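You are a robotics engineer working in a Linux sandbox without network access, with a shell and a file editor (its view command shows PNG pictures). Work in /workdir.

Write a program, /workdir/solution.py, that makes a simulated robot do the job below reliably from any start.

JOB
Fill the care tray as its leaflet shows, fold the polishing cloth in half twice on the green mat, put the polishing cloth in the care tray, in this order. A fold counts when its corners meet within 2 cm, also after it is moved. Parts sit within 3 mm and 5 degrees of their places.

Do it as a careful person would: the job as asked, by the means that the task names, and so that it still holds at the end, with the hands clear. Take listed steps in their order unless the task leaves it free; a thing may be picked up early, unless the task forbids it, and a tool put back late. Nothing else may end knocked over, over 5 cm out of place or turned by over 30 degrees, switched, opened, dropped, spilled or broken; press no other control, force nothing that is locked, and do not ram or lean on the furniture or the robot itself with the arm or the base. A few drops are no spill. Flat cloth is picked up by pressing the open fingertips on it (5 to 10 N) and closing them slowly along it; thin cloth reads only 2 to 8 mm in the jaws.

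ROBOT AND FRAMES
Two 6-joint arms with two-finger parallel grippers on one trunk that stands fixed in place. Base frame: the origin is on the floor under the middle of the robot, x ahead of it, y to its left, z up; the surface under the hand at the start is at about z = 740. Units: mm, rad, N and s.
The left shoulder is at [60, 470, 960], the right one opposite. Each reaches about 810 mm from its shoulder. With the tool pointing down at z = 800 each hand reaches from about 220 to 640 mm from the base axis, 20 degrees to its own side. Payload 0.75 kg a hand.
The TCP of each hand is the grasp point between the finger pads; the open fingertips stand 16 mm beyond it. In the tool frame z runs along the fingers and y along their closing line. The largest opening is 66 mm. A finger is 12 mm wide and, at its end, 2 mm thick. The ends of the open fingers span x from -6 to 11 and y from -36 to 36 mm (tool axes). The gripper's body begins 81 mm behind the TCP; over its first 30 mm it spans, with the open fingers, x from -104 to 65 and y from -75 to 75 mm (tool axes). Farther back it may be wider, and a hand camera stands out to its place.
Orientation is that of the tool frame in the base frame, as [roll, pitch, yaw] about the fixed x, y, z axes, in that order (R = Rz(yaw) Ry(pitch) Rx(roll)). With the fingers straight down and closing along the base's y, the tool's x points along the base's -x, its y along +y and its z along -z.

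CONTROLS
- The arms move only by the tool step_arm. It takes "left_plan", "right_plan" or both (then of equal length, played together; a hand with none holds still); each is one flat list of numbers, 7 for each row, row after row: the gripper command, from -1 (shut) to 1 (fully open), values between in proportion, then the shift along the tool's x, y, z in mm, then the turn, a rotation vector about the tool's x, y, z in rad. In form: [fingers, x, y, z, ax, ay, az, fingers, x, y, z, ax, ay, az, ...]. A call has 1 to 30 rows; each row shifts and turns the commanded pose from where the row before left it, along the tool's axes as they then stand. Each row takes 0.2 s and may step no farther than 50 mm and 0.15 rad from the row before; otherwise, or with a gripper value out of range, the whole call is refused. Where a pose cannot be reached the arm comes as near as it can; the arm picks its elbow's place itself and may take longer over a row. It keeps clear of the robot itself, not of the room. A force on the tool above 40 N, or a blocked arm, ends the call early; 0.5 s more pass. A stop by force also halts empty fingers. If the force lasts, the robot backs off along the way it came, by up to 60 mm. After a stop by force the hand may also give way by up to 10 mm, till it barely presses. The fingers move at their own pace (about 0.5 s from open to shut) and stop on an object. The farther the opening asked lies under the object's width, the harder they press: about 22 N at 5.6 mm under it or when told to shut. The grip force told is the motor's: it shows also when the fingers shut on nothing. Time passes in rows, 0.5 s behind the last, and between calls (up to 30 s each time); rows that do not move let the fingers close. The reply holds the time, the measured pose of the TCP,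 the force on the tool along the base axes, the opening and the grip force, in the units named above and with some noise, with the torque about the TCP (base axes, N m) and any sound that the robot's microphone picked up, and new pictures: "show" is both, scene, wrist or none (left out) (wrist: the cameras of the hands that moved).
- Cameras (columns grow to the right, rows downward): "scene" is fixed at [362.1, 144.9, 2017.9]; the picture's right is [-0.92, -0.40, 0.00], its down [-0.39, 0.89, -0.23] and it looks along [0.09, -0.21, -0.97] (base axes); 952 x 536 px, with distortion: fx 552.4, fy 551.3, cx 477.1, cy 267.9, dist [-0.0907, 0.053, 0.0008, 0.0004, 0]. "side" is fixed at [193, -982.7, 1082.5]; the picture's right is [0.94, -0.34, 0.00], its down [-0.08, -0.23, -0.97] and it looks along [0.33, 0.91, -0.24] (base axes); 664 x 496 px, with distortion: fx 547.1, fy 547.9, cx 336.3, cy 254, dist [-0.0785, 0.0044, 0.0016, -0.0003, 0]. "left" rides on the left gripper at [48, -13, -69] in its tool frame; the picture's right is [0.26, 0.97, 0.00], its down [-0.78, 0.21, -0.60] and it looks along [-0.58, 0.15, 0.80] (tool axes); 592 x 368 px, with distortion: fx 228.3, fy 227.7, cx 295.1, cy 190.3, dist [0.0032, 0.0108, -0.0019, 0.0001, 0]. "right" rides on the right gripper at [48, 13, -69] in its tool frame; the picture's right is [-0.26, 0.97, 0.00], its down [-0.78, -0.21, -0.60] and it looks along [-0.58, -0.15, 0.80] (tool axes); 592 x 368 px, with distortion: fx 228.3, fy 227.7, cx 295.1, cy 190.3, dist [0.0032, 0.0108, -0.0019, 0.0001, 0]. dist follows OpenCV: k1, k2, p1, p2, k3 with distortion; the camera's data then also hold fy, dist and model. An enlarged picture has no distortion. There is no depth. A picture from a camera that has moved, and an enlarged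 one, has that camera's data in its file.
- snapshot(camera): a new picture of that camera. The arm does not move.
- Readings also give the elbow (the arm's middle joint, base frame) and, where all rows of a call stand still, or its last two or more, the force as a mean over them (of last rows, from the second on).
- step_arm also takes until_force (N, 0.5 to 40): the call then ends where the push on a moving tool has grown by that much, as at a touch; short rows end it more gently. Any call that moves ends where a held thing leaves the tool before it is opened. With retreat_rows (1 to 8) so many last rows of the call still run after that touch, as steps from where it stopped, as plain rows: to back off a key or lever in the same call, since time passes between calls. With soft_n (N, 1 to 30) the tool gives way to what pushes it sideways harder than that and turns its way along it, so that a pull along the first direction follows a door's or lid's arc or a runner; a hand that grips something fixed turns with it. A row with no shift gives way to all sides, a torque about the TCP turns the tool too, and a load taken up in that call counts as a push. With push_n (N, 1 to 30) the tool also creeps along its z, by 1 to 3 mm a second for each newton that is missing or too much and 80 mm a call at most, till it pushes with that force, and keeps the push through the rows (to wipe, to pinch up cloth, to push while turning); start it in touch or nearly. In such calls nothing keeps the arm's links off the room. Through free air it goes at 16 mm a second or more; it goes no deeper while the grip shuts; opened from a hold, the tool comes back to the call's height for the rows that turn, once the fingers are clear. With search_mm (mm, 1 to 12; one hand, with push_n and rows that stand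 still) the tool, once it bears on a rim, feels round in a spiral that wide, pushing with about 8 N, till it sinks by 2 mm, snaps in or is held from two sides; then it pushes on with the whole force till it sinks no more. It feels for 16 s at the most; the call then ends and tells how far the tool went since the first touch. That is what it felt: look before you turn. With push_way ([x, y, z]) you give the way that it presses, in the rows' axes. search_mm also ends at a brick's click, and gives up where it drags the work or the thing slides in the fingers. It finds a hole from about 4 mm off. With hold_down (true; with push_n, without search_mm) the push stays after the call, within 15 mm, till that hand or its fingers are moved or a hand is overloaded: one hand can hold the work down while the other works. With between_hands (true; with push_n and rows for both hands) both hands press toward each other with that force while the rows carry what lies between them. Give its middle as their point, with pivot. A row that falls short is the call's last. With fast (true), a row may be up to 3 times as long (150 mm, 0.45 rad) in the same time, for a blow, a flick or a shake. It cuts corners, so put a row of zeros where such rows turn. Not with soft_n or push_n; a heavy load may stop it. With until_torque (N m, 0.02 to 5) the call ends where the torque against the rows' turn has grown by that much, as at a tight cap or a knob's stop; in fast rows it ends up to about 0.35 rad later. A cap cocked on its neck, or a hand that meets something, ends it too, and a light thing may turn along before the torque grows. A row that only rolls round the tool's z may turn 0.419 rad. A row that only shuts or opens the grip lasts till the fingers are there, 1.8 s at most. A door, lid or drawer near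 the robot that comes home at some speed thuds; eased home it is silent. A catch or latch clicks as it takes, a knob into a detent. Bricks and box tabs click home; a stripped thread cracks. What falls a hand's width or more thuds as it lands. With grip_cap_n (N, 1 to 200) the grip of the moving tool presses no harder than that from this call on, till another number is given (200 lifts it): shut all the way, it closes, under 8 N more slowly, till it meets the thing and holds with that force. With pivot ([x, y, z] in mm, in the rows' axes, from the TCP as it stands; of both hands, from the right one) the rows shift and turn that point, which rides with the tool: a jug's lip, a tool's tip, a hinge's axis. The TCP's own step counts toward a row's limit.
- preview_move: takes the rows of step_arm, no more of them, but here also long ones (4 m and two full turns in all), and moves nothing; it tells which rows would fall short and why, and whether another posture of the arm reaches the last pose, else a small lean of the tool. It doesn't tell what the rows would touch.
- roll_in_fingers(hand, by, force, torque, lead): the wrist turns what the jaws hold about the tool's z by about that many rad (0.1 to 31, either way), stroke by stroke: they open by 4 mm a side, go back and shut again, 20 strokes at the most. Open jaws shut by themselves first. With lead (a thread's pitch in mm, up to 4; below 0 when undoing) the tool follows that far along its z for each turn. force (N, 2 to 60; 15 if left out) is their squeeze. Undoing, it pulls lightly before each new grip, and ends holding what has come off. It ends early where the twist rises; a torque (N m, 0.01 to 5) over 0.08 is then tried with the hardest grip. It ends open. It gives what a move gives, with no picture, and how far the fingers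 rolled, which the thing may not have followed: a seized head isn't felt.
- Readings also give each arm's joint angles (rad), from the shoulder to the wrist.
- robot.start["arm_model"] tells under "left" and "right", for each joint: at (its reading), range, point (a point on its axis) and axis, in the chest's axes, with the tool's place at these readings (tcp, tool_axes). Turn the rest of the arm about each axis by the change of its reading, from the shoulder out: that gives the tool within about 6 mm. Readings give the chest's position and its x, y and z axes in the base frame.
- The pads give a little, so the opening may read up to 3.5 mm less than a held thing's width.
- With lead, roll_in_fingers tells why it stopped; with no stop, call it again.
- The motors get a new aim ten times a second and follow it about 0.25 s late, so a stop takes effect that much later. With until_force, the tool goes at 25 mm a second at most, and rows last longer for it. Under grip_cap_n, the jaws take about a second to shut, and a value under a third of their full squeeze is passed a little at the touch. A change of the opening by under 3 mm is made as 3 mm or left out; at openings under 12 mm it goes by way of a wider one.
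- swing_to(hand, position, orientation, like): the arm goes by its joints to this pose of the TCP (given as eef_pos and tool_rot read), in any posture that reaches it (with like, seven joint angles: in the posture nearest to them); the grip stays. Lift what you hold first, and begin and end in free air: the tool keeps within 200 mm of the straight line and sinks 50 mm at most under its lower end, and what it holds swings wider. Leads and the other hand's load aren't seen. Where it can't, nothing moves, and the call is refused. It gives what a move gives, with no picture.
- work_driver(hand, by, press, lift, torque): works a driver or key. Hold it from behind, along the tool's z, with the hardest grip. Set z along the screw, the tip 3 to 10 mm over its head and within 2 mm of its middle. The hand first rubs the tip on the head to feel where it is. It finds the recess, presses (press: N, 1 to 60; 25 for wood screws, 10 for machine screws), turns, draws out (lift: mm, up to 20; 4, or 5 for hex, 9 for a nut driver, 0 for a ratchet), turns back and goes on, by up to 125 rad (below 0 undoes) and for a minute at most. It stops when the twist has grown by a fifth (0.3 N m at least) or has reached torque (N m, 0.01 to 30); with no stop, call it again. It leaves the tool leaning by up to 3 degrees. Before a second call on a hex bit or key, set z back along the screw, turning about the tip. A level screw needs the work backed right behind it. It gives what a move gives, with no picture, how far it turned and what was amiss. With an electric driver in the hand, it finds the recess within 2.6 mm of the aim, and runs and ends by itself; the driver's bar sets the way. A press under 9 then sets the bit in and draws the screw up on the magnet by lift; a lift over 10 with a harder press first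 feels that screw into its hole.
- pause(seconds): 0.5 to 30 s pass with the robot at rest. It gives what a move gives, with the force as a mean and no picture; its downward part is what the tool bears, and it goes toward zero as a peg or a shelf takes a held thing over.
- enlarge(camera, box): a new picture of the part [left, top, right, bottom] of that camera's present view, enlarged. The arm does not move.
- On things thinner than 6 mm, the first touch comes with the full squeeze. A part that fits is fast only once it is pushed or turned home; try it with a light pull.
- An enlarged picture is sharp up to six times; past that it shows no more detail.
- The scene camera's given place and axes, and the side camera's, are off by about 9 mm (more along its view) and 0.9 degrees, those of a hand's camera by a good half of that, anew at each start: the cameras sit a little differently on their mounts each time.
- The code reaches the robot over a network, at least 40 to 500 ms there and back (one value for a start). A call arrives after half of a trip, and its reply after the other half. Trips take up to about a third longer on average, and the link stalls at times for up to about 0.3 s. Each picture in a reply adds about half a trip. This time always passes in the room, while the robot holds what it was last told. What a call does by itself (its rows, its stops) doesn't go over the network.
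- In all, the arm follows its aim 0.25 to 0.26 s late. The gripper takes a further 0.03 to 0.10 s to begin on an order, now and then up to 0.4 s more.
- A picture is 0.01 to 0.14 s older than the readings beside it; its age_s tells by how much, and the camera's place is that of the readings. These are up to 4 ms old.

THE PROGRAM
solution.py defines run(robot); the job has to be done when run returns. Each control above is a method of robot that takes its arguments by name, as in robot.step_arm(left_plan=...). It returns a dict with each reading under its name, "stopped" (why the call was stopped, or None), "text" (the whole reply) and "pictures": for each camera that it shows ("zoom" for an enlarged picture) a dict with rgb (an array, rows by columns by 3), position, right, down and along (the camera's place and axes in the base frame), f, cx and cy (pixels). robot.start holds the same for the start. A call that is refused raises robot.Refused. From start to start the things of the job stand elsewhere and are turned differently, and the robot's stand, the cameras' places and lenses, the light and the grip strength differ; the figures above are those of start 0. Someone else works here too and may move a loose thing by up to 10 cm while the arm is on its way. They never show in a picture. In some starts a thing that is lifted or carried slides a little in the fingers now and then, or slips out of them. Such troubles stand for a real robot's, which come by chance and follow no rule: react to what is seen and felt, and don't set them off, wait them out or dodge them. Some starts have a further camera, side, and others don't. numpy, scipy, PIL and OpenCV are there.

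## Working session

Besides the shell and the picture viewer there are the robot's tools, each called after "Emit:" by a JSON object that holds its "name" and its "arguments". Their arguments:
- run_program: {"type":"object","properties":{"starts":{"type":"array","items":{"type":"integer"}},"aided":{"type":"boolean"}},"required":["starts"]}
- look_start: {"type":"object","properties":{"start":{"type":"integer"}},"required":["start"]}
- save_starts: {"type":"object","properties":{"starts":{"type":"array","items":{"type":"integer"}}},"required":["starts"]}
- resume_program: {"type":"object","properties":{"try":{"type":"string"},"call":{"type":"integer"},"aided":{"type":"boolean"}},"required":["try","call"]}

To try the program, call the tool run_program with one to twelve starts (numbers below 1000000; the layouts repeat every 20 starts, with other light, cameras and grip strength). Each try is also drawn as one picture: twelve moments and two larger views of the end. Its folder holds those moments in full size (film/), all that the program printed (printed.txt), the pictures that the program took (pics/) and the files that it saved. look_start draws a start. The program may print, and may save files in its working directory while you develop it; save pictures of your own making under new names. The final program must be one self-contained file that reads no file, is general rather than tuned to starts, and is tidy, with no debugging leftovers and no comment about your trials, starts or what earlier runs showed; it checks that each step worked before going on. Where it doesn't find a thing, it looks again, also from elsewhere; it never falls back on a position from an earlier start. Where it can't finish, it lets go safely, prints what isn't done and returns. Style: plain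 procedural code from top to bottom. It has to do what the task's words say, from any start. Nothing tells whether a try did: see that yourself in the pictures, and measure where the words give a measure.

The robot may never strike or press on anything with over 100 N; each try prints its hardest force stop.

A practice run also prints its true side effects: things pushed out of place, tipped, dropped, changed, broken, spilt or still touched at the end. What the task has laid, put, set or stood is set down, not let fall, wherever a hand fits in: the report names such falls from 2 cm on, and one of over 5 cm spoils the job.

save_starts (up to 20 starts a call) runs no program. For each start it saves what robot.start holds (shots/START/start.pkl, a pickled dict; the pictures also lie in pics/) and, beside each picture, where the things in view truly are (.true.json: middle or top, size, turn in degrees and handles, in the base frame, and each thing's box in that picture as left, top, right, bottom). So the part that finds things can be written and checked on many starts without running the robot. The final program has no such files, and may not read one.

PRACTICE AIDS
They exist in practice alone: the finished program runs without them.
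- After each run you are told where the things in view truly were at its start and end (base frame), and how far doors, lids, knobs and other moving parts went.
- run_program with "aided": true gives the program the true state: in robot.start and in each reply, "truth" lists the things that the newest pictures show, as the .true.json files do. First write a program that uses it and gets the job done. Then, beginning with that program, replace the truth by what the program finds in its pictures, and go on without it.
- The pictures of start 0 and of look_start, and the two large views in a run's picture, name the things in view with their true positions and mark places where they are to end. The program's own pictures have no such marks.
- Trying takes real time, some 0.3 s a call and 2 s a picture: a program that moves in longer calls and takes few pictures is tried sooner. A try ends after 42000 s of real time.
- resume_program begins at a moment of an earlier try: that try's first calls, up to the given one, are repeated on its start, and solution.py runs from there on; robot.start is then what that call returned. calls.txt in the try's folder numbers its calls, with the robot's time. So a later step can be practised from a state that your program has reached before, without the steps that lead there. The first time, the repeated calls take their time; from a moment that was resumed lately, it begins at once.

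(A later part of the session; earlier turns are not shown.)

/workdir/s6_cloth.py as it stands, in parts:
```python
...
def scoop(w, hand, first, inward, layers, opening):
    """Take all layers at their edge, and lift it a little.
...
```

```bash
cd /workdir
cat s0_head.py s1_arm.py
```

```text
"""Fill the care tray, fold the polishing cloth twice and lay it in the tray.

Lengths are in mm. A pose is a 4 x 4 matrix in the base frame. A hand's pose is that of its
tip frame: the tool's axes, with the origin midway between the two fingertips.
"""
import re
from types import SimpleNamespace

import cv2
import numpy as np
from scipy import ndimage
from scipy.spatial.transform import Rotation

HANDS = ("left", "right")
SIDE = {"left": 1, "right": -1}
UP = np.array([0.0, 0.0, 1.0])
ANY_TURN = np.radians(np.arange(0, 360, 15))

# The robot.
TIP = np.array([3.8, 0.0, 16.0])            # the tip frame's origin, from the TCP
OPEN = 66.0
TRUNK_FRONT = 186.0                         # a wrist has to stay ahead of this
HAND_BODY = [((-30, 30), (-75, 75), (-97, -108)), ((38, 66), (-32, 32), (-76, -100)), ((-110, -30), (-40, 40), (-112, -123))]
MOVING_JOINTS = [0, 1, 3, 4, 5, 6]
FRICTION = np.radians([0.14, 0.05, 0.42, 0.18, 0.22, 0.18])     # how far a joint trails its aim,
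LOAD_FRICTION = np.radians([0.0, 0.48, 0.0, 0.0, 0.0, 0.0])     # how much more for a lever of 300 mm,
DROOP = np.radians([0.0, 0.62, 0.53, 0.4, 0.4, 0.0])            # and its sag for that lever

# The bench. Heights count from the bench top, places in the tray from the tray's middle.
BENCH_Z = 740.0
MAT_HALF, MAT_TOP, CLOTH_TOP = (175.0, 180.0), 2.0, 3.6
TRAY_HALF, TRAY_TOP, TRAY_FLOOR, TRAY_WALL = (165.0, 106.0), 30.0, 4.0, 6.0
INSERT_TOP, INSERT_END, HOLE_DEPTH = 22.0, -48.0, 16.0
BAY_MIDDLE = (56.0, 0.0)
CLEARANCE = 0.7
PINCH_INSET = 22.0                          # how far inside its side edges the flat cloth is pinched
LAYER = 0.7                                 # the thickness of a layer of cloth under a fingertip
SCOOP_DEPTH = 35.0                          # how far inside its edge the cloth is pinned for a scoop
NEAREST_CREASE = 348.0                      # the first crease lies at least that far ahead of the robot
FIRST_FOLD = [(10, 155, 0, 0), (0, 125, 10, 0), (-60, 75, 30, 0), (-110, 30, 40, 0), (-145, 12, 40, 0), (-145, 12, 40, 4), (-150, 130, 0, -10)]

# The parts, in the leaflet's order. Round ones are stacks of (colour, from height, to height,
# lower radius, upper radius); the sticks are boxes. "hole" is the place shown on the leaflet,
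# "width" what goes into that hole, and "grips" the heights at which the fingertips may hold.
PARTS = {
    "polish tin": dict(hole=(-121, 66), width=50, height=36, grips=(31,), stack=[
        ("green", 0, 26, 25, 25), ("grey", 26, 35, 25.5, 25.5), ("white", 35, 35.1, 25.5, 25.5)]),
    "wax brush": dict(hole=(-136, 4), width=24, height=82, grips=(34, 50), stack=[
        ("wood", 0, 30, 10.8, 12), ("wood", 30, 44, 12, 11), ("grey", 44, 56, 11, 11),
        ("black", 56, 76, 10, 13.3), ("black", 76, 82, 13.3, 10.5)]),
    "oil bottle": dict(hole=(-73, 20), width=32, height=88.4, grips=(42, 54), stack=[
        ("amber", 0, 3, 14.5, 16), ("amber", 3, 60, 16, 16), ("amber", 60, 72, 16, 9.5),
        ("white", 72, 87.4, 9.7, 9.7), ("white", 87.4, 88.4, 9.7, 8.7)]),
    "beech pen": dict(hole=(-69, -35), width=16, height=96, grips=(48, 74), stack=[
        ("labelled", 0, 62, 8, 8), ("beech", 62, 94.5, 8.5, 8.5), ("beech", 94.5, 96, 8.5, 7.6)]),
    "white pen": dict(hole=(-69, -80), width=16, height=96, grips=(48, 74), stack=[
        ("labelled", 0, 62, 8, 8), ("white", 62, 94.5, 8.5, 8.5), ("white", 94.5, 96, 8.5, 7.6)]),
    "beech stick": dict(hole=(-124, -36), box=(8, 12), width=24, height=60, grips=(40, 51), colour="beech"),
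    "white stick": dict(hole=(-124, -80), box=(8, 12), width=24, height=60, grips=(40, 51), colour="white"),
}
STAND = dict(box=(20, 60), height=22, colour="wood")

# Colours as (brightness, red over green, blue over green) in logs, against the mat, and their spread.
COLOURS = {
    "white": ((0.38, 0.24, 0.07), (0.2, 0.05, 0.06)), "beech": ((0.16, 0.56, -0.19), (0.26, 0.085, 0.08)),
    "amber": ((-0.25, 0.64, -0.25), (0.2, 0.11, 0.18)), "wood": ((0.1, 0.4, -0.17), (0.26, 0.045, 0.06)),
    "black": ((-0.36, 0.32, 0.05), (0.25, 0.05, 0.06)), "green": ((-0.28, -0.11, -0.05), (0.18, 0.1, 0.07)),
}

# Where the unknowns lie in the vector that the pictures refine.
MAT, TRAY, SCENE = slice(0, 4), slice(4, 7), slice(7, 13)
ARM = {"left": slice(13, 37), "right": slice(37, 61)}
UNKNOWNS = 61
SLACK_SPREAD = np.r_[[0.5] * 3, np.radians([0.12] * 3)]


class Stuck(Exception):
    """The job cannot go on."""


class Setback(Exception):
    """A step did not work: lift the hands, look again and repeat it."""


# ---------------------------------------------------------------- geometry

def turn(vector):
    return cv2.Rodrigues(np.asarray(vector, float))[0]


def turn_of(matrix):
    return Rotation.from_matrix(matrix).as_rotvec()


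def frame(place, axes=None):
    pose = np.eye(4)
    pose[:3, 3] = place
    if axes is not None:
        pose[:3, :3] = axes
    return pose


def carry(pose, points):
    return np.asarray(points, float) @ pose[:3, :3].T + pose[:3, 3]


def shifted(pose, shift):
    return frame(pose[:3, 3] + shift, pose[:3, :3])


def nudged(pose, twist):
    return frame(pose[:3, 3] + twist[:3], turn(twist[3:]) @ pose[:3, :3])


def difference(pose, start):
    return np.r_[pose[:3, 3] - start[:3, 3], turn_of(pose[:3, :3] @ start[:3, :3].T)]


def heading(angle):
    return np.array([np.cos(angle), np.sin(angle), 0.0])


def bearing(vector):
    return np.arctan2(vector[1], vector[0])


def wrap(angle, period=2 * np.pi):
    return (angle + period / 2) % period - period / 2


def unit(vectors):
    return vectors / (np.linalg.norm(vectors, axis=-1, keepdims=True) + 1e-12)


def squared_up(matrix):
    u, _, v = np.linalg.svd(matrix)
    return u @ v


def hand_axes(yaw, lean=0.0, side_lean=0.0):
    """Fingers down, the camera looking toward yaw; a lean swings the fingertips that way."""
    return turn(UP * yaw) @ turn([side_lean, 0, 0]) @ turn([0, -lean, 0]) @ np.diag([-1.0, 1.0, -1.0])


# ---------------------------------------------------------------- the arms

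def make_arm(start, hand):
    model = start["arm_model"][hand]
    chest = frame(start["chest position"], squared_up(np.array(start["chest axes"]).T))
    tool = chest @ frame(model["tcp"], squared_up(np.array(model["tool_axes"]).T))
    points = carry(chest, model["point"])[MOVING_JOINTS]
    return SimpleNamespace(
        at=np.array(model["at"])[MOVING_JOINTS], limits=np.array(model["range"])[MOVING_JOINTS],
        points=points, axes=unit(np.array(model["axis"])[MOVING_JOINTS] @ chest[:3, :3].T),
        tip=tool @ frame(TIP), shoulder=points[1], lead=np.zeros(6), gap=OPEN, lens=None, last_look=None,
        holds=None, held=None, load=0.0)


def chain(arm, joints):
    """The tip's pose at these joint angles, with each joint's point and axis."""
    pose, points, axes = np.eye(4), [], []
    for point, axis, angle in zip(arm.points, arm.axes, joints - arm.at):
        points.append(carry(pose, point))
        axes.append(pose[:3, :3] @ axis)
        rotation = turn(axis * angle)
        pose = pose @ frame(point - rotation @ point, rotation)
    return pose @ arm.tip, np.array(points), np.array(axes)


def joint_twists(pose, points, axes):
    return np.vstack([np.cross(axes, pose[:3, 3] - points).T, axes.T])


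def levers(pose, points, axes):
    """The lever of the weight about each joint, in units of 300 mm."""
    weights = np.array([points[4]] * 3 + [pose[:3, 3]] * 3)
    return (np.cross(weights - points, -UP) * axes).sum(1) / 300


def solve_joints(arm, goal, joints, true_pose=None):
    scale = np.array([1, 1, 1, 200, 200, 200.0])
    for _ in range(25):
        pose, points, axes = chain(arm, joints)
        error = difference(goal, true_pose(joints) if true_pose else pose) * scale
        if np.abs(error).max() < 0.01:
            break
        twists = joint_twists(pose, points, axes) * scale[:, None]
        step = np.linalg.solve(twists.T @ twists + 25 * np.eye(6), twists.T @ error)
        joints = joints + step * min(1, 0.4 / np.abs(step).max())
    return joints


def read_pose(w, hand):
    axes = Rotation.from_euler("xyz", w.reading[hand + "_tool_rot"]).as_matrix()
    return frame(w.reading[hand + "_eef_pos"], axes) @ frame(TIP)


def read_joints(w, hand):
    return solve_joints(w.arms[hand], read_pose(w, hand), np.array(w.reading[hand + "_joint angles"])[MOVING_JOINTS])


def true_pose(w, hand, joints=None):
    """Where the tip really is at these readings, by the errors that the pictures have shown."""
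    arm, errors = w.arms[hand], w.state[ARM[hand]]
    joints = read_joints(w, hand) if joints is None else joints
    bend = np.r_[0, errors[6:8], 0, errors[8], 0] * levers(*chain(arm, joints))
    pose = shifted(chain(arm, joints + errors[:6] + bend)[0], errors[9:12])
    return nudged(pose @ nudged(np.eye(4), errors[12:18]), errors[18:24])


def error_twists(w, hand, joints):
    """How the tip's true pose changes with each of that arm's errors."""
    pose, points, axes = chain(w.arms[hand], joints)
    twists = joint_twists(pose, points, axes)
    bends = (twists * levers(pose, points, axes))[:, [1, 2, 4]]
    return np.hstack([twists, bends, np.eye(6)[:, :3], np.kron(np.eye(2), pose[:3, :3]), np.eye(6)])


def reach_to_spare(w, hand, pose, twisted=False):
    """How far the arm is from being stretched out at this pose; -1 if its wrist could not take it.

    The forearm may roll by more than a right angle only if `twisted` allows it."""
    arm = w.arms[hand]
    upper, fore, tool = np.linalg.norm(np.diff(np.vstack([arm.points[[1, 2, 4]], arm.tip[:3, 3]]), axis=0), axis=1)
    to_wrist = pose[:3, 3] - tool * pose[:3, 2] - arm.shoulder
    span, out = np.linalg.norm(to_wrist), heading(bearing(to_wrist))
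    if not 190 < span < upper + fore or to_wrist @ out < 150 or to_wrist[0] + arm.shoulder[0] < TRUNK_FRONT:
        return -1
    slope = np.arcsin(to_wrist[2] / span) - np.arccos((span ** 2 + fore ** 2 - upper ** 2) / (2 * span * fore))
    forearm = out * np.cos(slope) + UP * np.sin(slope)
    hinge, bend = unit(np.cross(forearm, pose[:3, 2])), np.arccos(forearm @ pose[:3, 2])
    least_bend, least_hinge = (0.2, -0.9) if twisted else (0.3, 0)
    fits = least_bend < bend < 1.9 and hinge @ np.cross(UP, out) > least_hinge and hinge @ pose[:3, 1] > -0.88
    return upper + fore - span if fits else -1


def within_reach(w, hand, pose):
    return reach_to_spare(w, hand, pose) > 12


def call(w, control, **arguments):
    reply = getattr(w.robot, control)(**arguments)
    if "left_eef_pos" in reply:
        w.reading = reply
    return reply


def aim_of(arm, joints, lead):
    """The TCP pose to ask for so that the soft joints come to rest at these angles."""
    return chain(arm, joints + lead - DROOP * levers(*chain(arm, joints)))[0] @ frame(-TIP)


def friction(arm, joints):
    return FRICTION + LOAD_FRICTION * np.abs(levers(*chain(arm, joints)))


def joints_for(w, hand, pose, near):
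    return solve_joints(w.arms[hand], pose, near, lambda angles: true_pose(w, hand, angles))


def plan_rows(w, hand, poses, gaps, presses):
    """Rows that lead the tip through these true poses; for each, the joints' aim and their run one way.

    In free air each joint is aimed ahead by its friction. A pressing hand would only skid from that."""
    arm, joints, rows, states = w.arms[hand], read_joints(w, hand), [], []
    lead, run = arm.lead, np.zeros(6)
    aim = aim_of(arm, joints, lead)
    for pose, gap in zip(poses, gaps):
        following = joints_for(w, hand, pose, joints)
        change, band = following - joints, friction(arm, following)
        lead = lead if presses else np.clip(lead + 3 * change, -band, band)
        run = np.where(run * change < 0, change, run + change)
        step = np.linalg.inv(aim) @ aim_of(arm, following, lead)
        shift, rotation = step[:3, 3], turn_of(step[:3, :3])
        share = min(1, 49 / (np.linalg.norm(shift) + 1e-9), 0.148 / (np.linalg.norm(rotation) + 1e-9))
        rows += [float(value) for value in (2 * gap / OPEN - 1, *(shift * share), *(rotation * share))]
        aim, joints = aim @ frame(shift * share, turn(rotation * share)), following
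        states.append((joints + lead, run, float(gap)))
    return rows, states


def note_lead(w, hand, aimed, run):
    """A joint that has been running trails its aim by its friction; one that stuck, by what is read."""
    joints = read_joints(w, hand)
    band = friction(w.arms[hand], joints)
    stuck = np.clip(aimed - joints, -1.5 * band, 1.5 * band)
    w.arms[hand].lead = np.where(np.abs(run) > 0.7 * band + np.radians(0.3), np.sign(run) * band, stuck)


def check_grip(w, hand):
    arm = w.arms[hand]
    if w.reading[hand + "_finger_gap"] < 0.4 * arm.load:
        name, arm.holds, arm.load = arm.holds, None, 0.0
        if name:
            w.parts[name] = frame([*(true_pose(w, hand) @ arm.held)[:2, 3], bench_z(w)])
        raise Setback(f"the {name or 'cloth'} slipped out of the {hand} hand")


def play(w, tracks, gaps=None, **options):
    """Move through the poses of each hand's track, one a row. Returns whether a touch ended the move.

    A call that presses begins with a few still rows, in which the push builds up."""
    count, done, presses = len(next(iter(tracks.values()))), 0, "push_n" in options
    gaps = {hand: np.broadcast_to((gaps or {}).get(hand, w.arms[hand].gap), count) for hand in tracks}
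    while done < count:
        size = count - done if count - done <= 30 else min(30, (count - done + 1) // 2)
        rows = ([done] * 4 * presses + list(range(done, done + size)))[:30]
        plans = {hand: plan_rows(w, hand, [tracks[hand][k] for k in rows], gaps[hand][rows], presses) for hand in tracks}
        reply = call(w, "step_arm", show="none", **{hand + "_plan": plans[hand][0] for hand in plans}, **options)
        stopped, short = reply["stopped"], re.search(r"out of reach.*?row (\d+)", reply["text"])
        row = re.search(r"row (\d+)", stopped or "") or short
        if short: note('   !! short', len(w.robot.log), reply['text'][short.start():][:140])
        last = int(np.clip(int(row[1]) if row else len(rows), 1, len(rows))) - 1
        for hand, (_, states) in plans.items():
            aimed, run, w.arms[hand].gap = states[last]
            note_lead(w, hand, aimed, run)
        for hand in tracks:
            check_grip(w, hand)
        if stopped and "left the tool" not in stopped and not presses:
            if "until_force" in options:
                return True
            raise Setback(stopped)
        done = rows[last] + 1
        if short and done == count and any(np.linalg.norm((true_pose(w, hand) - tracks[hand][-1])[:3, 3]) > 15 for hand in tracks):
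            raise Setback("a pose was out of reach")
    return False


def glide(w, paths, stride=30.0, gaps=None, **options):
    """Go along straight pieces through each hand's list of poses, easing in and out."""
    paths = {hand: [true_pose(w, hand)] + list(poses) for hand, poses in paths.items()}
    steps = {hand: [difference(b, a) for a, b in zip(poses, poses[1:])] for hand, poses in paths.items()}
    lengths = np.max([[max(np.linalg.norm(step[:3]) / stride, np.linalg.norm(step[3:]) / 0.1, 1e-6) for step in own]
                      for own in steps.values()], axis=0)
    marks = np.r_[0, np.cumsum(lengths)]
    pace = np.ones(int(np.ceil(marks[-1])) + (2 if marks[-1] > 1.5 else 0))
    pace[[0, -1]] = 0.4
    along = np.cumsum(pace) / pace.sum() * marks[-1]
    pieces = np.clip(np.searchsorted(marks, along) - 1, 0, len(lengths) - 1)
    tracks = {hand: [nudged(paths[hand][k], steps[hand][k] * (s - marks[k]) / lengths[k]) for k, s in zip(pieces, along)]
              for hand in paths}
    return play(w, tracks, gaps, **options)


def set_gap(w, gaps, **options):
    """Take each hand's fingers through its list of openings, one a row, while the arms stand still."""
    plans = {hand + "_plan": [float(value) for gap in series for value in (2 * gap / OPEN - 1, 0, 0, 0, 0, 0, 0)]
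             for hand, series in gaps.items()}
    if call(w, "step_arm", show="none", **plans, **options)["stopped"]:
        call(w, "step_arm", show="none", **{name: plan[-7:] * 3 for name, plan in plans.items()})
    for hand, series in gaps.items():
        w.arms[hand].gap, w.arms[hand].load = float(series[-1]), 0.0


def park_pose(w, hand):
    return frame(w.arms[hand].shoulder + [200, 110 * SIDE[hand], 30], hand_axes(0.0))
```

```bash
cd /workdir && cat s2_eye.py s3_survey.py
```

```text
# ---------------------------------------------------------------- cameras

def make_view(picture, name):
    """A picture with its lens, in log colours. Its pose has the axes right, down and along."""
    axes = squared_up(np.array([picture["right"], picture["down"], picture["along"]]).T)
    rgb = np.ascontiguousarray(picture["rgb"][:, :, :3])
    log = np.log(cv2.GaussianBlur(rgb.astype(np.float32), (0, 0), 0.7) + 12)
    red, green, blue = np.moveaxis(log, -1, 0)
    return SimpleNamespace(
        name=name, told=frame(picture["position"], axes), pose=None, joints=None,
        focal=np.array([picture["f"], picture.get("fy", picture["f"])]), centre=np.array([picture["cx"], picture["cy"]]),
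        dist=np.array(picture.get("dist", np.zeros(5)), float), rgb=rgb, hidden=np.zeros(rgb.shape[:2], bool),
        log=log, likeness={}, tint=np.stack([0.6 * green, red - green, blue - green], -1))


def project(view, points):
    local = (np.asarray(points, float) - view.pose[:3, 3]) @ view.pose[:3, :3]
    x, y = np.moveaxis(local[..., :2] / np.maximum(local[..., 2:], 1e-3), -1, 0)
    k1, k2, p1, p2, k3 = view.dist
    r = np.minimum(x * x + y * y, 4)
    stretch = 1 + r * (k1 + r * (k2 + r * k3))
    bent = [x * stretch + 2 * p1 * x * y + p2 * (r + 2 * x * x), y * stretch + 2 * p2 * x * y + p1 * (r + 2 * y * y)]
    return np.stack(bent, -1) * view.focal + view.centre


def sample(image, pixels):
    """The image's values at these pixels; NaN outside it."""
    flat = np.clip(pixels, -9, 9999).astype(np.float32).reshape(-1, 2)
    padded = np.resize(flat, (len(flat) // 1000 + 1, 1000, 2))
    values = cv2.remap(image.astype(np.float32, copy=False), padded, None, cv2.INTER_LINEAR,
                       borderMode=cv2.BORDER_CONSTANT, borderValue=(np.nan,) * 4)
    return values.reshape((-1,) + image.shape[2:])[:len(flat)].reshape(pixels.shape[:-1] + image.shape[2:])


def hide(view, points, margin=2):
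    """Mark the pixels that a convex body with these corners covers."""
    local = (points - view.pose[:3, 3]) @ view.pose[:3, :3]
    near, far = points[local[:, 2] < 5], points[local[:, 2] >= 5]
    if len(far) < 3:
        return
    share = (local[local[:, 2] >= 5, 2] - 5)[:, None] / (local[local[:, 2] >= 5, 2][:, None] - local[local[:, 2] < 5, 2])
    cut = (far[:, None] + share[..., None] * (near - far[:, None])).reshape(-1, 3)
    outline = cv2.convexHull(np.clip(project(view, np.vstack([far, cut])), -2e4, 2e4).round().astype(np.int32))
    mask = cv2.fillConvexPoly(np.zeros(view.hidden.shape, np.uint8), outline, 1)
    view.hidden |= cv2.dilate(mask, np.ones((2 * margin + 1,) * 2, np.uint8)) > 0


def finger_blocks(gap):
    """The corners of the convex pieces of both fingers, in the tip frame."""
    levels = [(0, -5, 5, 0, 2), (-43, -22, 15, 4.5, 23), (-52, -26, 21, 5, 27), (-64, -30, 24, 6, 27), (-97, -25, 15, 8, 27)]
    rings = [np.array([(x, gap / 2 + y, z) for x in level[:2] for y in level[2:]]) for z, *level in levels]
    return [np.vstack(pair) * [1, side, 1] for side in (1, -1) for pair in zip(rings, rings[1:])]


def place_view(w, view):
    if view.name == "scene":
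        view.pose = nudged(view.told, w.state[SCENE])
    else:
        view.pose = true_pose(w, view.name, view.joints) @ w.arms[view.name].lens


def loosen(w, hand, kept):
    """Keep only this share of the arm's passing error, which the model of its joints leaves out."""
    slack = np.arange(UNKNOWNS)[ARM[hand]][18:]
    w.state[slack] *= kept
    w.spread[slack] *= kept
    w.spread[:, slack] *= kept
    w.spread[slack, slack] += (1 - kept ** 2) * SLACK_SPREAD ** 2


def look(w, name, around=None):
    """A new picture from that camera; enlarged on the points `around`, if given."""
    if around is None:
        view = make_view(call(w, "snapshot", camera=name)["pictures"][name], name)
    else:
        whole = w.lenses[name]
        whole.joints = None
        place_view(w, whole)
        pixels, size = project(whole, around), np.array(whole.rgb.shape[1::-1])
        half = size / 2 * np.clip((np.ptp(pixels, axis=0) / size).max(), 1 / 6, 0.9)
        middle = np.clip((pixels.min(0) + pixels.max(0)) / 2, half, size - half)
        box = [float(value) for value in np.r_[middle - half, middle + half]]
        view = make_view(call(w, "enlarge", camera=name, box=box)["pictures"]["zoom"], name)
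    if name == "scene":
        place_view(w, view)
        return view
    arm, view.joints = w.arms[name], read_joints(w, name)
    pose = chain(arm, view.joints)[0]
    if arm.last_look is not None:
        travel = difference(pose, arm.last_look)
        loosen(w, name, np.exp(-np.linalg.norm(travel[:3]) / 150 - np.linalg.norm(travel[3:]) - 0.01))
    arm.last_look = pose
    place_view(w, view)
    for block in finger_blocks(w.reading[name + "_finger_gap"]):
        hide(view, carry(view.pose @ np.linalg.inv(arm.lens), block), int(2 + view.focal[0] / 200))
    return view


# ---------------------------------------------------------------- edges
# An outline is an array of rows: a point on an edge, the way along the edge, the way inward.

def straight(start, end, inward, count):
    start, end = np.array(start, float), np.array(end, float)
    points = start + (end - start) * ((np.arange(count) + 1) / (count + 1))[:, None]
    return np.stack(np.broadcast_arrays(points, unit(end - start), np.array(inward, float)), 1)


def oblong(middle, half, count):
    corners = np.array(middle, float) + np.array([(1, 1, 0), (-1, 1, 0), (-1, -1, 0), (1, -1, 0)]) * [*half, 0]
    return np.vstack([straight(a, b, np.cross(UP, unit(b - a)), count) for a, b in zip(corners, np.roll(corners, -1, 0))])


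def ring(middle, radius, count):
    outward = np.array([heading(angle) for angle in np.arange(count) * 2 * np.pi / count])
    return np.stack([middle + radius * outward, np.cross(UP, outward), -outward], 1)


def carry_outline(pose, outline):
    return outline @ pose[:3, :3].T + np.array([1, 0, 0])[:, None] * pose[:3, 3]


def find_edges(view, shade, outline, reach, least):
    """Search across an outline for the largest rise of `shade` toward its inside.

    A shade of several channels is searched for the largest change. Returns the pixels found,
    the normals there, and which rows were found and which could be seen at all."""
    points = outline[:, 0]
    pixels = project(view, points)
    along = unit(project(view, points + 0.1 * outline[:, 1]) - pixels)
    normals = along[:, ::-1] * [-1, 1]
    normals *= np.sign(((project(view, points + 0.1 * outline[:, 2]) - pixels) * normals).sum(1))[:, None]
    width = 4 + int(min(reach, 16) / 4)
    offsets = np.arange(-int(2 * reach) - width, int(2 * reach) + width + 1) / 2
    line = pixels[:, None] + offsets[:, None] * normals[:, None]
    masked = np.where(view.hidden.reshape(view.hidden.shape + (1,) * (shade.ndim - 2)), np.float32(np.nan), shade)
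    profile = sum(sample(masked, line + k * along[:, None]) for k in (-1, 0, 1)) / 3
    taps = np.arange(-width, width + 1)
    kernel = taps * np.exp(-2.0 * (taps / width) ** 2)
    rise = np.lib.stride_tricks.sliding_window_view(profile, len(kernel), axis=1) @ (kernel / kernel[taps > 0].sum())
    rise = np.nan_to_num(np.linalg.norm(rise, axis=2) if rise.ndim == 3 else rise, nan=-9)
    rows, best = np.arange(len(points)), np.clip(rise.argmax(1), 1, rise.shape[1] - 2)
    before, peak, after = (rise[rows, best + k] for k in (-1, 0, 1))
    visible = (rise[:, rise.shape[1] // 2] > -9) & ((points - view.pose[:3, 3]) @ view.pose[:3, 2] > 20)
    found = (peak > least) & (peak >= np.maximum(before, after)) & (np.minimum(before, after) > -9)
    across = offsets[best + width] + 0.25 * (before - after) / np.minimum(before - 2 * peak + after, -1e-9) * found
    return pixels + across[:, None] * normals, normals, found, visible


def edge_slopes(view, points, normals):
    """How many pixels an edge moves across itself for each mm that its point moves."""
    pixels = project(view, points)
    return np.stack([((project(view, points + 0.1 * axis) - pixels) * normals).sum(1) for axis in np.eye(3)], 1) * 10


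def twist_slopes(slopes, points, origin):
    return np.hstack([slopes, np.cross(points - origin, slopes)])


def robust_step(slopes, misses, scale, stiffness, offset):
    """One Gauss-Newton step that gives little weight to large misses, and the new stiffness."""
    weights = 1 / (1 + (misses / scale) ** 2) ** 2 / max(scale, 0.8) ** 2
    stiffer = stiffness + slopes.T @ (slopes * weights[:, None])
    return np.linalg.solve(stiffer, slopes.T @ (weights * misses) - stiffness @ offset), stiffer


def reaches(first):
    """Search widths in pixels, shrinking from the first one."""
    return [first * 0.6 ** k for k in range(12) if first * 0.6 ** k > 3] + [3, 2]


# ---------------------------------------------------------------- calibration on mat and tray

def bench_z(w):
    return w.state[2]


def mat_pose(w):
    return frame(w.state[:3], turn(UP * w.state[3]))


def tray_pose(w):
    return frame([*w.state[4:6], bench_z(w)], turn(UP * w.state[6]))


def hole_pose(w, name):
    """The pose of that part when it sits in its hole."""
    return tray_pose(w) @ frame((*PARTS[name]["hole"], INSERT_TOP - HOLE_DEPTH))


def hole_outline(name):
    part = PARTS[name]
    middle = np.array([*part["hole"], INSERT_TOP])
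    if "box" in part:
        return oblong(middle, np.add(part["box"], CLEARANCE), 6)
    return ring(middle, part["width"] / 2 + CLEARANCE, 12 + round(part["width"] / 2))


def rim_outline(eye):
    """Where the tray's red walls end, for a camera at `eye` in the tray's frame."""
    foot, top = (oblong(UP * height, TRAY_HALF, 30) for height in (0, TRAY_TOP))
    inner = oblong(UP * TRAY_TOP, np.subtract(TRAY_HALF, TRAY_WALL), 30) * [[1], [1], [-1]]
    facing = ((eye - top[:, 0]) * top[:, 2]).sum(1) < 0
    return np.vstack([foot[facing], inner[facing], top[~facing]])


def landmark_edges(w, view, kind, reach):
    """The found edges of the mat, the tray's rim or its empty holes: points, pixels, normals, number in sight."""
    red, green, blue = np.moveaxis(view.log, -1, 0)
    if kind == "mat":
        outline = carry_outline(mat_pose(w), oblong(UP * MAT_TOP, MAT_HALF, 60))
        outline = outline[unit(view.pose[:3, 3] - outline[:, 0])[:, 2] > 0.42]
        shade = np.where(red - blue > 0.25, np.float32(np.nan), green - 0.3 * red - 0.7 * blue)
    elif kind == "rim":
        outline = carry_outline(tray_pose(w), rim_outline(carry(np.linalg.inv(tray_pose(w)), view.pose[:3, 3])))
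        shade = red - green
    else:
        outline = carry_outline(tray_pose(w), np.vstack([hole_outline(name) for name in PARTS if name not in w.seated]))
        shade = -(red + green) / 2
    pixels, normals, found, visible = find_edges(view, shade, outline, reach, 0.05)
    return outline[found, 0], pixels[found], normals[found], visible.sum()


def calibrate(w, view, kinds, reach):
    """Refine the unknowns on one picture. Keeps them as they were if its edges do not fit."""
    before, stiffness = w.state.copy(), np.linalg.inv(w.spread)
    for width in reaches(reach):
        edges = [landmark_edges(w, view, kind, width) for kind in kinds]
        local = [carry(np.linalg.inv(mat_pose(w) if kind == "mat" else tray_pose(w)), found[0])
                 for kind, found in zip(kinds, edges)]
        for scale in (width, width / 2, width / 3):
            rows, misses = [], []
            for kind, own, (_, pixels, normals, _) in zip(kinds, local, edges):
                pose = mat_pose(w) if kind == "mat" else tray_pose(w)
                points = carry(pose, own)
                slopes, row = edge_slopes(view, points, normals), np.zeros((len(points), UNKNOWNS))
                row[:, [0, 1, 2, 3] if kind == "mat" else [4, 5, 2, 6]] = \
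                    twist_slopes(slopes, points, pose[:3, 3])[:, [0, 1, 2, 5]]
                if view.name == "scene":
                    row[:, SCENE] = -twist_slopes(slopes, points, view.pose[:3, 3])
                else:
                    tip = (view.pose @ np.linalg.inv(w.arms[view.name].lens))[:3, 3]
                    row[:, ARM[view.name]] = -twist_slopes(slopes, points, tip) @ error_twists(w, view.name, view.joints)
                rows.append(row)
                misses.append(((pixels - project(view, points)) * normals).sum(1))
            misses = np.concatenate(misses)
            step, stiffer = robust_step(np.vstack(rows), misses, scale, stiffness, w.state - before)
            w.state = w.state + step
            place_view(w, view)
    good, visible = (np.abs(misses) < (1.6 if "rim" in kinds else 0.9)).sum(), sum(found[3] for found in edges)
    if good < 12 or good < 0.5 * visible:
        w.state = before
        place_view(w, view)
        return False
    w.spread = np.linalg.inv(stiffer)
    w.parts.update({name: hole_pose(w, name) for name in w.seated})
    return True


def find_lens(w, hand):
    """Find where the hand's camera sits from the open fingertips, seen against a bright ground."""
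    arm, outline = w.arms[hand], []
    for side in (1, -1):
        y = w.reading[hand + "_finger_gap"] / 2
        outline += [straight((5, y * side, 0), (-5, y * side, 0), (0, 0.3 * side, -1), 14),
                    straight((5, (y + 1.8) * side, 0), (7.6, (y + 7.6) * side, -13), (-1, 0, 0), 14),
                    straight((-5, y * side, 0), (-9.8, (y + 1.4) * side, -13), (0, side, 0), 14)]
    outline, told = np.vstack(outline), arm.lens
    view = look(w, hand, carry(true_pose(w, hand), [(x, y, 0) for x in (-22, 22) for y in (-50, 50)]))
    view.hidden[:] = False
    view.pose = told
    shade = np.exp(view.log[..., 0]) / -255
    shifts = np.mgrid[-12:13:1.5, -12:13:1.5, -12:13:1.5].reshape(3, -1).T
    inward = unit(np.cross(outline[:, 0] - told[:3, 3], outline[:, 1]))
    inward *= 1.2 * np.sign((inward * outline[:, 2]).sum(1))[:, None]
    contrast = np.nan_to_num(sample(shade, project(view, outline[:, 0] + inward - shifts[:, None]))
                             - sample(shade, project(view, outline[:, 0] - inward - shifts[:, None])))
    view.pose = shifted(told, shifts[np.minimum(contrast, 0.3).sum(1).argmax()])
    stiffness = np.diag(1 / np.r_[[5.0] * 3, np.radians([0.35] * 3)] ** 2)
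    for width in reaches(9):
        pixels, normals, found, _ = find_edges(view, shade, outline, width, 0.08)
        points, pixels, normals = outline[found, 0], pixels[found], normals[found]
        for scale in (width, width / 2):
            misses = ((pixels - project(view, points)) * normals).sum(1)
            slopes = -twist_slopes(edge_slopes(view, points, normals), points, view.pose[:3, 3])
            view.pose = nudged(view.pose, robust_step(slopes, misses, scale, stiffness, difference(view.pose, told))[0])
    if (np.abs(misses) < 1).sum() < 0.7 * len(outline):
        return False
    arm.lens = view.pose
    return True


# ---------------------------------------------------------------- finding the bench

def begin(robot):
    """Everything that the program knows: the arms, the cameras, and the unknowns with their spread."""
    start = robot.start
    w = SimpleNamespace(robot=robot, reading=start, arms={hand: make_arm(start, hand) for hand in HANDS},
                        lenses={name: make_view(start["pictures"][name], name) for name in ("scene",) + HANDS},
                        state=np.zeros(UNKNOWNS), seated=[], parts={}, casts={}, misses=[])
    arm_spread = np.r_[np.radians([1.2, 1.0, 1.0, 2.0, 2.0, 2.0, 0.4, 0.4, 0.4]), [1.5] * 6, np.radians([0.5] * 3), SLACK_SPREAD]
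    w.spread = np.diag(np.r_[40, 40, 2, 0.1, 40, 40, 0.1, [8] * 3, np.radians([0.8] * 3), arm_spread, arm_spread] ** 2)
    w.state[2] = BENCH_Z
    for hand in HANDS:
        w.arms[hand].lens = np.linalg.inv(read_pose(w, hand)) @ w.lenses[hand].told
    return w


def ground_grid(middle, half, step, height):
    """Points of a level grid: rows run along x, columns along y."""
    xs, ys = (np.arange(-half[k], half[k] + step / 2, step) + middle[k] for k in (0, 1))
    return np.stack(np.broadcast_arrays(xs[:, None], ys[None], float(height)), -1)


def colours_at(view, points):
    """Log colours at these points; NaN where they are hidden or out of the picture."""
    return sample(np.where(view.hidden[..., None], np.float32(np.nan), view.log), project(view, points))


def is_yellow(colours):
    red, green, blue = np.moveaxis(colours, -1, 0)
    return (green - blue > 0.42) & (np.abs(red - green - 0.1) < 0.2) & (green - blue > 2.2 * (red - green))


def largest_patch(mask):
    labels, count = ndimage.label(mask)
    return labels == 1 + np.bincount(labels.ravel())[1:].argmax() if count else mask


def find_mat(w, view):
    grid = ground_grid((500, 0), (400, 700), 4, bench_z(w))
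    colours = colours_at(view, grid)
    red, green, blue = np.moveaxis(ndimage.uniform_filter(np.nan_to_num(colours), (3, 3, 1)), -1, 0)
    patch = 2 * green - red - blue > 0.17
    patch = largest_patch(ndimage.binary_opening(ndimage.binary_closing(patch, iterations=2), iterations=5))
    if patch.sum() * 16 < 2.8 * np.prod(MAT_HALF):
        return False
    middle, _, angle = cv2.minAreaRect(grid[patch][:, :2].astype(np.float32))
    w.state[[0, 1, 3]] = *middle, wrap(np.radians(angle), np.pi / 2)
    found = calibrate(w, view, ["mat"], 8)
    learn_cast(w, view)
    return found


def find_tray(w, view):
    """Match the tray's red rim, tan insert and white bay."""
    step, best = 4, (0, None, None)
    grid = ground_grid((480, -250), (450, 650), step, bench_z(w) + INSERT_TOP)
    red, green, blue = np.moveaxis(np.nan_to_num(colours_at(view, grid)), -1, 0)
    seen = np.stack([red - green > 0.24, (red - blue > 0.25) & (red - green < 0.27) & (green - blue < 0.55),
                     (np.abs(red - blue) < 0.22) & (green > np.median(green[green > 0]) + 0.5)], -1).astype(np.float32)
    local = ground_grid((0, 0), (200, 200), step, 0)
    for yaw in np.radians(np.arange(-180, 180, 5)):
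        x, y, _ = np.moveaxis(local @ turn(UP * yaw), -1, 0)
        inset = np.minimum(TRAY_HALF[0] - np.abs(x), TRAY_HALF[1] - np.abs(y))
        zones = np.stack([(inset > -3) & (inset < 9), (inset > 9) & (x < -50), (inset > 14) & (x > -40)], -1)
        match = cv2.matchTemplate(seen, (zones / zones.sum((0, 1))).astype(np.float32), cv2.TM_CCORR)
        if match.max() > best[0]:
            best = match.max(), np.add(np.unravel_index(match.argmax(), match.shape), len(local) // 2), yaw
    if best[0] < 1.7:
        return False
    w.state[4:7] = *grid[tuple(best[1])][:2], best[2]
    w.spread[TRAY], w.spread[:, TRAY] = 0, 0
    return follow_tray(w, 8.0)


def follow_tray(w, doubt=3.0):
    """Fit the tray's rim in an enlarged picture, allowing for a shift of about that many mm."""
    w.spread[TRAY, TRAY] += np.diag([doubt, doubt, doubt / 130]) ** 2
    view = look(w, "scene", carry(tray_pose(w), oblong(UP * TRAY_TOP, np.add(TRAY_HALF, 25), 2)[:, 0]))
    return calibrate(w, view, ["rim"], (doubt + 3) * pixels_per_mm(view, tray_pose(w)[:3, 3]))


def go_high(w, hand, goal, height=170.0, stride=40.0):
    """Go to a pose by way of free air above the things on the bench."""
    here, level = true_pose(w, hand), bench_z(w) + height
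    path = [shifted(pose, UP * (level - pose[2, 3])) for pose in (here, goal) if pose[2, 3] < level - 5]
    return glide(w, {hand: path + [goal]}, stride)


def calibrate_arm(w, hand):
    """Look at the fingertips over the cloth, then at the mat and tray from several postures."""
    side, arm = SIDE[hand], w.arms[hand]

    def over_mat(x, y, height, yaw, lean, side_lean=0):
        axes = hand_axes(*np.radians([-side * yaw, lean, side * side_lean]))
        return frame(carry(mat_pose(w), (x, side * y, height)), axes)

    for x, y, lean in [(-80, 40, 12), (-60, 60, 22), (-110, 20, 25), (-90, 80, 30), (-100, 0, 35)]:
        if within_reach(w, hand, over_mat(x, y, 90, 35, lean)):
            go_high(w, hand, over_mat(x, y, 90, 35, lean))
            if find_lens(w, hand):
                break
    else:
        raise Stuck(f"the {hand} fingertips could not be made out")
    postures = [(-170, 90, 150, 0, 0), (-140, 40, 110, 50, 15), (-170, 110, 210, -20, 10, 10), (-110, 200, 150, 80, 0),
                (-190, 260, 170, 25, -5, -10), (-60, 300, 160, 120, -5), (-40, 200, 170, 35, 22), (-200, 330, 150, 55, 8),
                (-150, 230, 150, -15, 0), (-10, 330, 190, 75, 5, -15)]
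    fitted = 0
    for posture in postures:
        if within_reach(w, hand, over_mat(*posture)):
            go_high(w, hand, over_mat(*posture), 140)
            kinds = ["mat", "holes"] if hand == "right" and fitted >= 2 else ["mat"]
            view = look(w, hand)
            fitted += calibrate(w, view, kinds, [36, 14, 8, 5][min(fitted, 3)])
            if fitted == 2:
                learn_cast(w, view)
    if fitted < 4:
        raise Stuck(f"the {hand} camera could not make out the mat")


def survey(w):
    glide(w, {hand: [park_pose(w, hand)] for hand in HANDS}, 45, {hand: OPEN for hand in HANDS})
    for finder, thing in ((find_mat, "green mat"), (find_tray, "care tray")):
        for attempt in range(4):
            if finder(w, look(w, "scene")):
                break
            aside = np.array([-40.0, 40.0, 20.0]) * (attempt + 1)
            glide(w, {hand: [shifted(park_pose(w, hand), aside * [1, SIDE[hand], 1])] for hand in HANDS})
        else:
            raise Stuck(f"the {thing} was not found")
    for hand in HANDS:
        calibrate_arm(w, hand)
        go_high(w, hand, park_pose(w, hand))
```

```bash
cd /workdir && cat devhook.py q1.py q8.py build.sh nn.sh zz.sh last.sh; sed -n '/^def second_way/,/^def stowing_way/p' old_s6_062.txt
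```

```text
# ================================================================ development only
import pickle as _pickle, time as _time, traceback as _tb
np.set_printoptions(precision=2, suppress=True, linewidth=170)
import builtins as _b
def note(*a): _b.print(*a, file=open('notes.txt', 'a'))
class _Logger:
    def __init__(s, robot):
        s._r = robot; s.start = robot.start; s.Refused = robot.Refused; s.log = [('start', {}, s._pack(robot.start))]
    def _pack(s, r):
        d = dict(r); d['pictures'] = {}
        for c, p in (r.get('pictures') or {}).items():
            p = dict(p); p['png'] = cv2.imencode('.png', p.pop('rgb')[:, :, ::-1], [cv2.IMWRITE_PNG_COMPRESSION, 1])[1]; d['pictures'][c] = p
        return d
    def __getattr__(s, name):
        def f(**kw):
            r = getattr(s._r, name)(**kw)
            if r.get('stopped') and 'as was asked' not in r['stopped']: note('   !!', len(s.log), r['stopped'][:110])
            s.log.append((name, kw, s._pack(r))); return r
        return f
def _truth(r): return {t['name'].replace('touch up ', '').replace('filler ', '') + ('_top' if 'top' in t else ''): t for t in r.get('truth', [])}
_run = run
def run(robot):
    if getattr(robot, 'replaying', False) is True: return _run(robot)
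    lg = _Logger(robot); t = _time.process_time()
    try: _run(lg)
    except Exception: _tb.print_exc()
    finally:
        _pickle.dump(lg.log, open('log.pkl', 'wb')); print('cpu', round(_time.process_time() - t, 1))
def _save(w, name):
    d = dict(vars(w)); n = len(w.robot.log) - 1 + getattr(w, 'calls0', 0); d.pop('robot'); d.pop('reading'); d['calls0'] = n
    _pickle.dump(d, open(f'ckpt_{name}.pkl', 'wb')); note('checkpoint', name, 'after call', n)
def _load(robot, run, name):
    import glob
    w = SimpleNamespace(**_pickle.load(open(glob.glob(f'/workdir/runs/{run}/ckpt_{name}.pkl')[0], 'rb')))
    w.robot, w.reading = robot, robot.start
    for a in w.arms.values(): vars(a).setdefault('holds', None); vars(a).setdefault('held', None); vars(a).setdefault('load', 0.0)
    vars(w).setdefault('casts', {}); vars(w).setdefault('misses', [])
    return w
def _snap(w, cam='scene', around=None):
    if around is None: return call(w, 'snapshot', camera=cam)
    v = make_view(w.sidepic, cam) if cam == 'side' else w.lenses[cam]
    v.pose = v.told
    px = project(v, around); size = np.array(v.rgb.shape[1::-1]); half = size / 2 * np.clip((np.ptp(px, axis=0) / size).max(), 1 / 6, 0.9)
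    mid = np.clip((px.min(0) + px.max(0)) / 2, half, size - half)
    return call(w, 'enlarge', camera=cam, box=[float(x) for x in np.r_[mid - half, mid + half]])
def _state(w, hands=HANDS):
    return ' '.join(f"{h[0]}: p{true_pose(w, h)[:3, 3].round(1)} F{np.array(w.reading[h + '_force'])} gap {w.reading[h + '_finger_gap']} {w.reading[h + '_finger_force']}" for h in hands)
def _mine(w, r, p):
    m = _truth(r).get('green mat_top'); w.true_mat = m['top'] if m else w.true_mat
    return carry(mat_pose(w), np.array(p, float) - w.true_mat + [0, 0, 2])
def _corners(w, tag=''):
    r = _snap(w, 'scene', carry(mat_pose(w), oblong((0, -100, 0), (200, 330), 2)[:, 0])); c = _truth(r).get('polishing cloth')
    if c is None: note(tag, 'cloth not seen'); return None
    C = _mine(w, r, c['own_corners']); w.hull = _mine(w, r, c['corners']); note(tag, C.round().astype(int).tolist(), 'hull', w.hull[:, :2].round().astype(int).tolist(), c['top_z'], c['lies_open']); return C
def _side(w):
    if w.sidepic is not None: _snap(w, 'side', carry(mat_pose(w), oblong((0, -100, 50), (200, 200), 2)[:, 0]))

def _last_truth(w):
    for _, _, r in w.robot.log[::-1]:
        if r.get('pictures'): return r
def _judge(w, tag, snap=False):
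    if 'truth' not in w.robot.start: return
    if snap: _snap(w, 'scene', carry(mat_pose(w), oblong((0, 0, 0), (200, 220), 2)[:, 0]))
    r = _last_truth(w); c = _truth(r).get('polishing cloth')
    if c is None: note(tag, 'cloth not seen'); return
    C = _mine(w, r, c['own_corners']); d = lambda a, b: (C[a] - C[b]).round().astype(int).tolist(); n = lambda a, b: round(float(np.linalg.norm(C[a] - C[b])))
    if tag == 'FOLD1': note(tag, 'gaps', n(0, 3), n(1, 2), d(0, 3), d(1, 2), 'top', c['top_z'])
    else: note(tag, 'worst', max(n(a, b) for a in range(4) for b in range(a)), 'from FR: NR', d(1, 2), 'NL', d(0, 2), 'FL', d(3, 2), 'top', c['top_z'])
    if tag == 'BAY': note('   hull in bay', (carry(np.linalg.inv(tray_pose(w)), _mine(w, r, c['corners']))[:, :2] - BAY_MIDDLE).round().tolist())
def _hang(w):
    if 'truth' not in w.robot.start: return
    r = _snap(w, 'scene', carry(mat_pose(w), oblong((0, 0, 80), (200, 220), 2)[:, 0])); c = _truth(r).get('polishing cloth')
    if c is None: return
    C = _mine(w, r, c['own_corners']); note('   HANG near, far', [round(true_pose(w, h)[2, 3] - C[k, 2]) for h, k in (('left', 0), ('left', 3), ('right', 1), ('right', 2))])
def _fake(w):
    w.seated = list(PARTS); w.parts = {n: hole_pose(w, n) for n in PARTS}
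    for _, _, r in w.robot.log:
        m = _truth(r).get('green mat_top')
        if m: w.true_mat = m['top']

def _film(w, hand):
    if not getattr(w, 'film', False): return
    p = true_pose(w, hand)[:3, 3]; note('   film', _state(w, [hand]))
    _snap(w, 'side', np.array([p + (x, y, z) for x in (-110, 110) for y in (-60, 60) for z in (min(-90, 730 - p[2]), 50)])); _snap(w, hand); _judge(w, '   now')
def _sidepic(w):
    import json
    d = json.load(open('/workdir/runs/033_start12/pics/000_side.json')); L = _pickle.load(open('/workdir/runs/033_start12/log.pkl', 'rb'))
    p = dict(L[0][2]['pictures']['side']); p['rgb'] = cv2.imdecode(p['png'], 1); w.sidepic = p; w.film = True

def _start_no():
    import os
    return int(os.getcwd().split('start')[-1].split('_')[0])
def _own(w):
    r = _snap(w, 'scene', carry(mat_pose(w), oblong((-60, 0, 0), (140, 200), 2)[:, 0])); c = _truth(r).get('polishing cloth')
    return _mine(w, r, c['own_corners'])

def _close(w, hand):
    if getattr(w, 'close', False): look(w, hand, carry(true_pose(w, hand), [(x, y, 0) for x in (-25, 25) for y in (-45, 45)]))

_PEEKS = []
def _peek(w, hand, edge, inward, v):
    _PEEKS.append((edge, inward, v.pose, v.focal, v.centre, v.rgb, v.hidden, w.casts[hand])); _pickle.dump(_PEEKS, open('peeks.pkl', 'wb'))
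def run(robot):
    w = begin(robot)
    survey(w); _fake(w); _save(w, 'survey')
    fold_first(w); _save(w, 'fold1')
    fold_second(w); _save(w, 'fold2')
    stow_cloth(w)
    _snap(w, 'scene', carry(tray_pose(w), oblong((56, 0, 20), (110, 110), 2)[:, 0]))
def run(robot):
    n = _start_no(); w = _load(robot, f'047_start{n}', 'fold1')
    if n == 12: _sidepic(w)
    fold_second(w); _save(w, 'fold2')
    if n == 12: _side(w)
    see_cloth(w); _judge(w, 'FOLD2')
#!/bin/bash
cd /workdir; cat s[0-8]_*.py "$@" devhook.py > solution.py; python3 -m py_compile solution.py
#!/bin/bash
# notes of the newest run (all its starts), filtered by an optional pattern
cd /workdir; n=$(ls runs | tail -1 | cut -d_ -f1); for d in runs/${2:-$n}_*; do echo "== $d"; grep -E "${1:-.}" $d/notes.txt | cut -c1-190; grep -E "Error|Stuck|Setback|not done" $d/printed.txt | cut -c1-160; done
#!/bin/bash
# montage of the zooms of the given cameras (comma list) of the newest run: zz.sh cams cols height [run]
cd /workdir; d=${4:-$(ls -d runs/* | tail -1)}; python3 - "$d" "$1" "${2:-4}" "${3:-220}" <<'PY'
import sys,pickle,cv2
from montage import montage
L=pickle.load(open(sys.argv[1]+'/log.pkl','rb')); H=int(sys.argv[4])
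ims=[cv2.imdecode(list(r['pictures'].values())[0]['png'],1) for n,kw,r in L if n=='enlarge' and kw['camera'] in sys.argv[2].split(',')][-16:]
ims=[cv2.resize(im,None,fx=H/im.shape[0],fy=H/im.shape[0],interpolation=cv2.INTER_AREA) for im in ims]
W=min(im.shape[1] for im in ims); ims=[im[:,(im.shape[1]-W)//2:][:,:W] for im in ims]
montage(ims,int(sys.argv[3]),'v/a.png')
PY
#!/bin/bash
# montage of the last N pictures of the newest run
cd /workdir; d=$(ls -d runs/* | tail -1); python3 - "$d" "${1:-12}" "${2:-3}" <<'PY'
import sys,glob,cv2
from montage import montage
fs=[f for f in sorted(glob.glob(sys.argv[1]+'/pics/*.png'),key=lambda f:int(f.split('/')[-1].split('_')[0])) if '/000_' not in f][-int(sys.argv[2]):]
import numpy as np
ims=[]
for f in fs:
    im=cv2.imread(f); s=min(520/im.shape[1],350/im.shape[0]); ims.append(cv2.resize(im,None,fx=s,fy=s,interpolation=cv2.INTER_AREA))
montage(ims,int(sys.argv[3]),'v/a.png')
PY
```

```bash
cd /workdir && grep -n "^def " old_s6_062.txt; sed -n '/^def fold_second/,/^def stow/p' old_s6_062.txt; cat d21.py
```

```text
3:def cloth_points(w, view, middle, half, step):
10:def see_cloth(w):
25:def on_outline(points, spot, inward):
33:def can_follow(w, hand, poses, gap):
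42:def pressing(w, hand, force):
49:def land(w, hand, pose, opening):
62:def shut_on_cloth(w, hand):
76:def pinch(w, hand, pose, opening):
84:def fingertips(w, hand, inward):
90:def rocked(pin, inward, axes, gap, climb):
96:def rock(w, hand, inward, steps, force):
106:def scoop_way(edge, inward, axes, layers):
112:def scoop(w, hand, first, inward, layers):
134:def peek_pose(edge, inward, axes):
139:def lift_edge(w, hand, edge, inward, peek):
150:def release(w, hands, opening, back):
156:def pat(w, hand, spot):
169:def fold_first(w):
210:def fold_second(w):
240:def stow_cloth(w, share=0.5):
def fold_second(w):
    """Scoop up the middle of the left edge, both layers, and carry it over to the right one."""
    corners, points = see_cloth(w)
    _judge(w, 'FOLD1')
    inward = unit(corners[2] - corners[3])
    edge = on_outline(points, corners[[0, 3]].mean(0), inward)
    yaw, length = bearing(inward) + np.pi / 2, 2 * (corners[[2, 3]].mean(0) - edge) @ inward

    def way(lean):
        steps = [(80, 75, 22), (135, 105, 16), (190, 72, 18), (length - getattr(w, 'short', 46), 18, 24)]
        return scoop_way(edge, inward, hand_axes(yaw, lean), 2) + [peek_pose(edge, inward, hand_axes(yaw, lean))] + [
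            frame(edge + along * inward + UP * z, hand_axes(yaw, lean, -np.radians(tilt))) for along, z, tilt in steps]

    plans = ((hand, way(lean)) for lean in np.radians([0, 8, 15, 22, 30, 38]) for hand in HANDS)
    hand, poses = next((plan for plan in plans if can_follow(w, *plan, 40)), (None, None))
    if hand is None:
        raise Stuck("the folded cloth is out of reach")
    note('fold 2:', hand, 'lean', np.degrees(np.arcsin(poses[-1][0, 2])).round(), 'length', round(length))
    scoop(w, hand, poses[0], inward, 2)
    skid = (true_pose(w, hand) - poses[1])[:3, 3]
    note('   skid', skid.round())
    poses = [shifted(pose, skid @ heading(yaw) * heading(yaw)) for pose in poses[2:]]
    lift_edge(w, hand, edge, inward, poses[0])
    glide(w, {hand: poses[1:]}, 12)
    note('   laid', (true_pose(w, hand) - poses[-1])[:3, 3].round(), w.reading[hand + '_finger_gap'])
    _film(w, hand)
    release(w, [hand], 32, lambda pose: UP * 35 + inward * 35)
    pat(w, hand, edge + inward * (length - 18) + UP * 5)


def stow_cloth(w, share=0.5):
import pickle,glob,numpy as np,time
np.set_printoptions(precision=2,suppress=True,linewidth=200)
src=''.join(open(f).read() for f in sorted(glob.glob('s[0-8]_*.py'))); exec(src)
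out=[]
note=lambda *a:out.append(f"{a[1][:2].round()} {a[2]} {a[3]}")
w=SimpleNamespace(**pickle.load(open('runs/063_start8/ckpt_survey.pkl','rb')))
print(np.abs(hand_axes(.3)@turn([0,.2,0])-hand_axes(.3,.2)).max(), np.abs(hand_axes(.3)@turn([0,-.2,0])-hand_axes(.3,.2)).max())
for mx,my,dy in [(520,-115,0),(470,-115,-30),(520,-65,0),(470,-65,36),(520,-15,-30),(470,-15,0),(420,-15,0),(470,35,0),(520,35,40),(420,35,0),(470,85,0),(520,85,40)]:
    w.state[[0,1,3]]=mx,my,0; w.state[4:7]=mx,my-305,0; w.parts={n:hole_pose(w,n) for n in PARTS}; w.parts['stand']=frame((mx+30,my+275,740))
    C=carry(mat_pose(w),np.array([(-147,123,3.6),(-130,-154,3.6),(156,-122,3.6),(141,133,3.6)])+(0,dy,0)); out.clear(); t=time.time()
    try: ways=plan_first_fold(w,C); r=((ways['left'][5]+ways['right'][5])[1,3]/2-my).round()
    except Stuck: r='STUCK'
    print(mx,my,r,round(time.time()-t,1),' | '.join(out))
```

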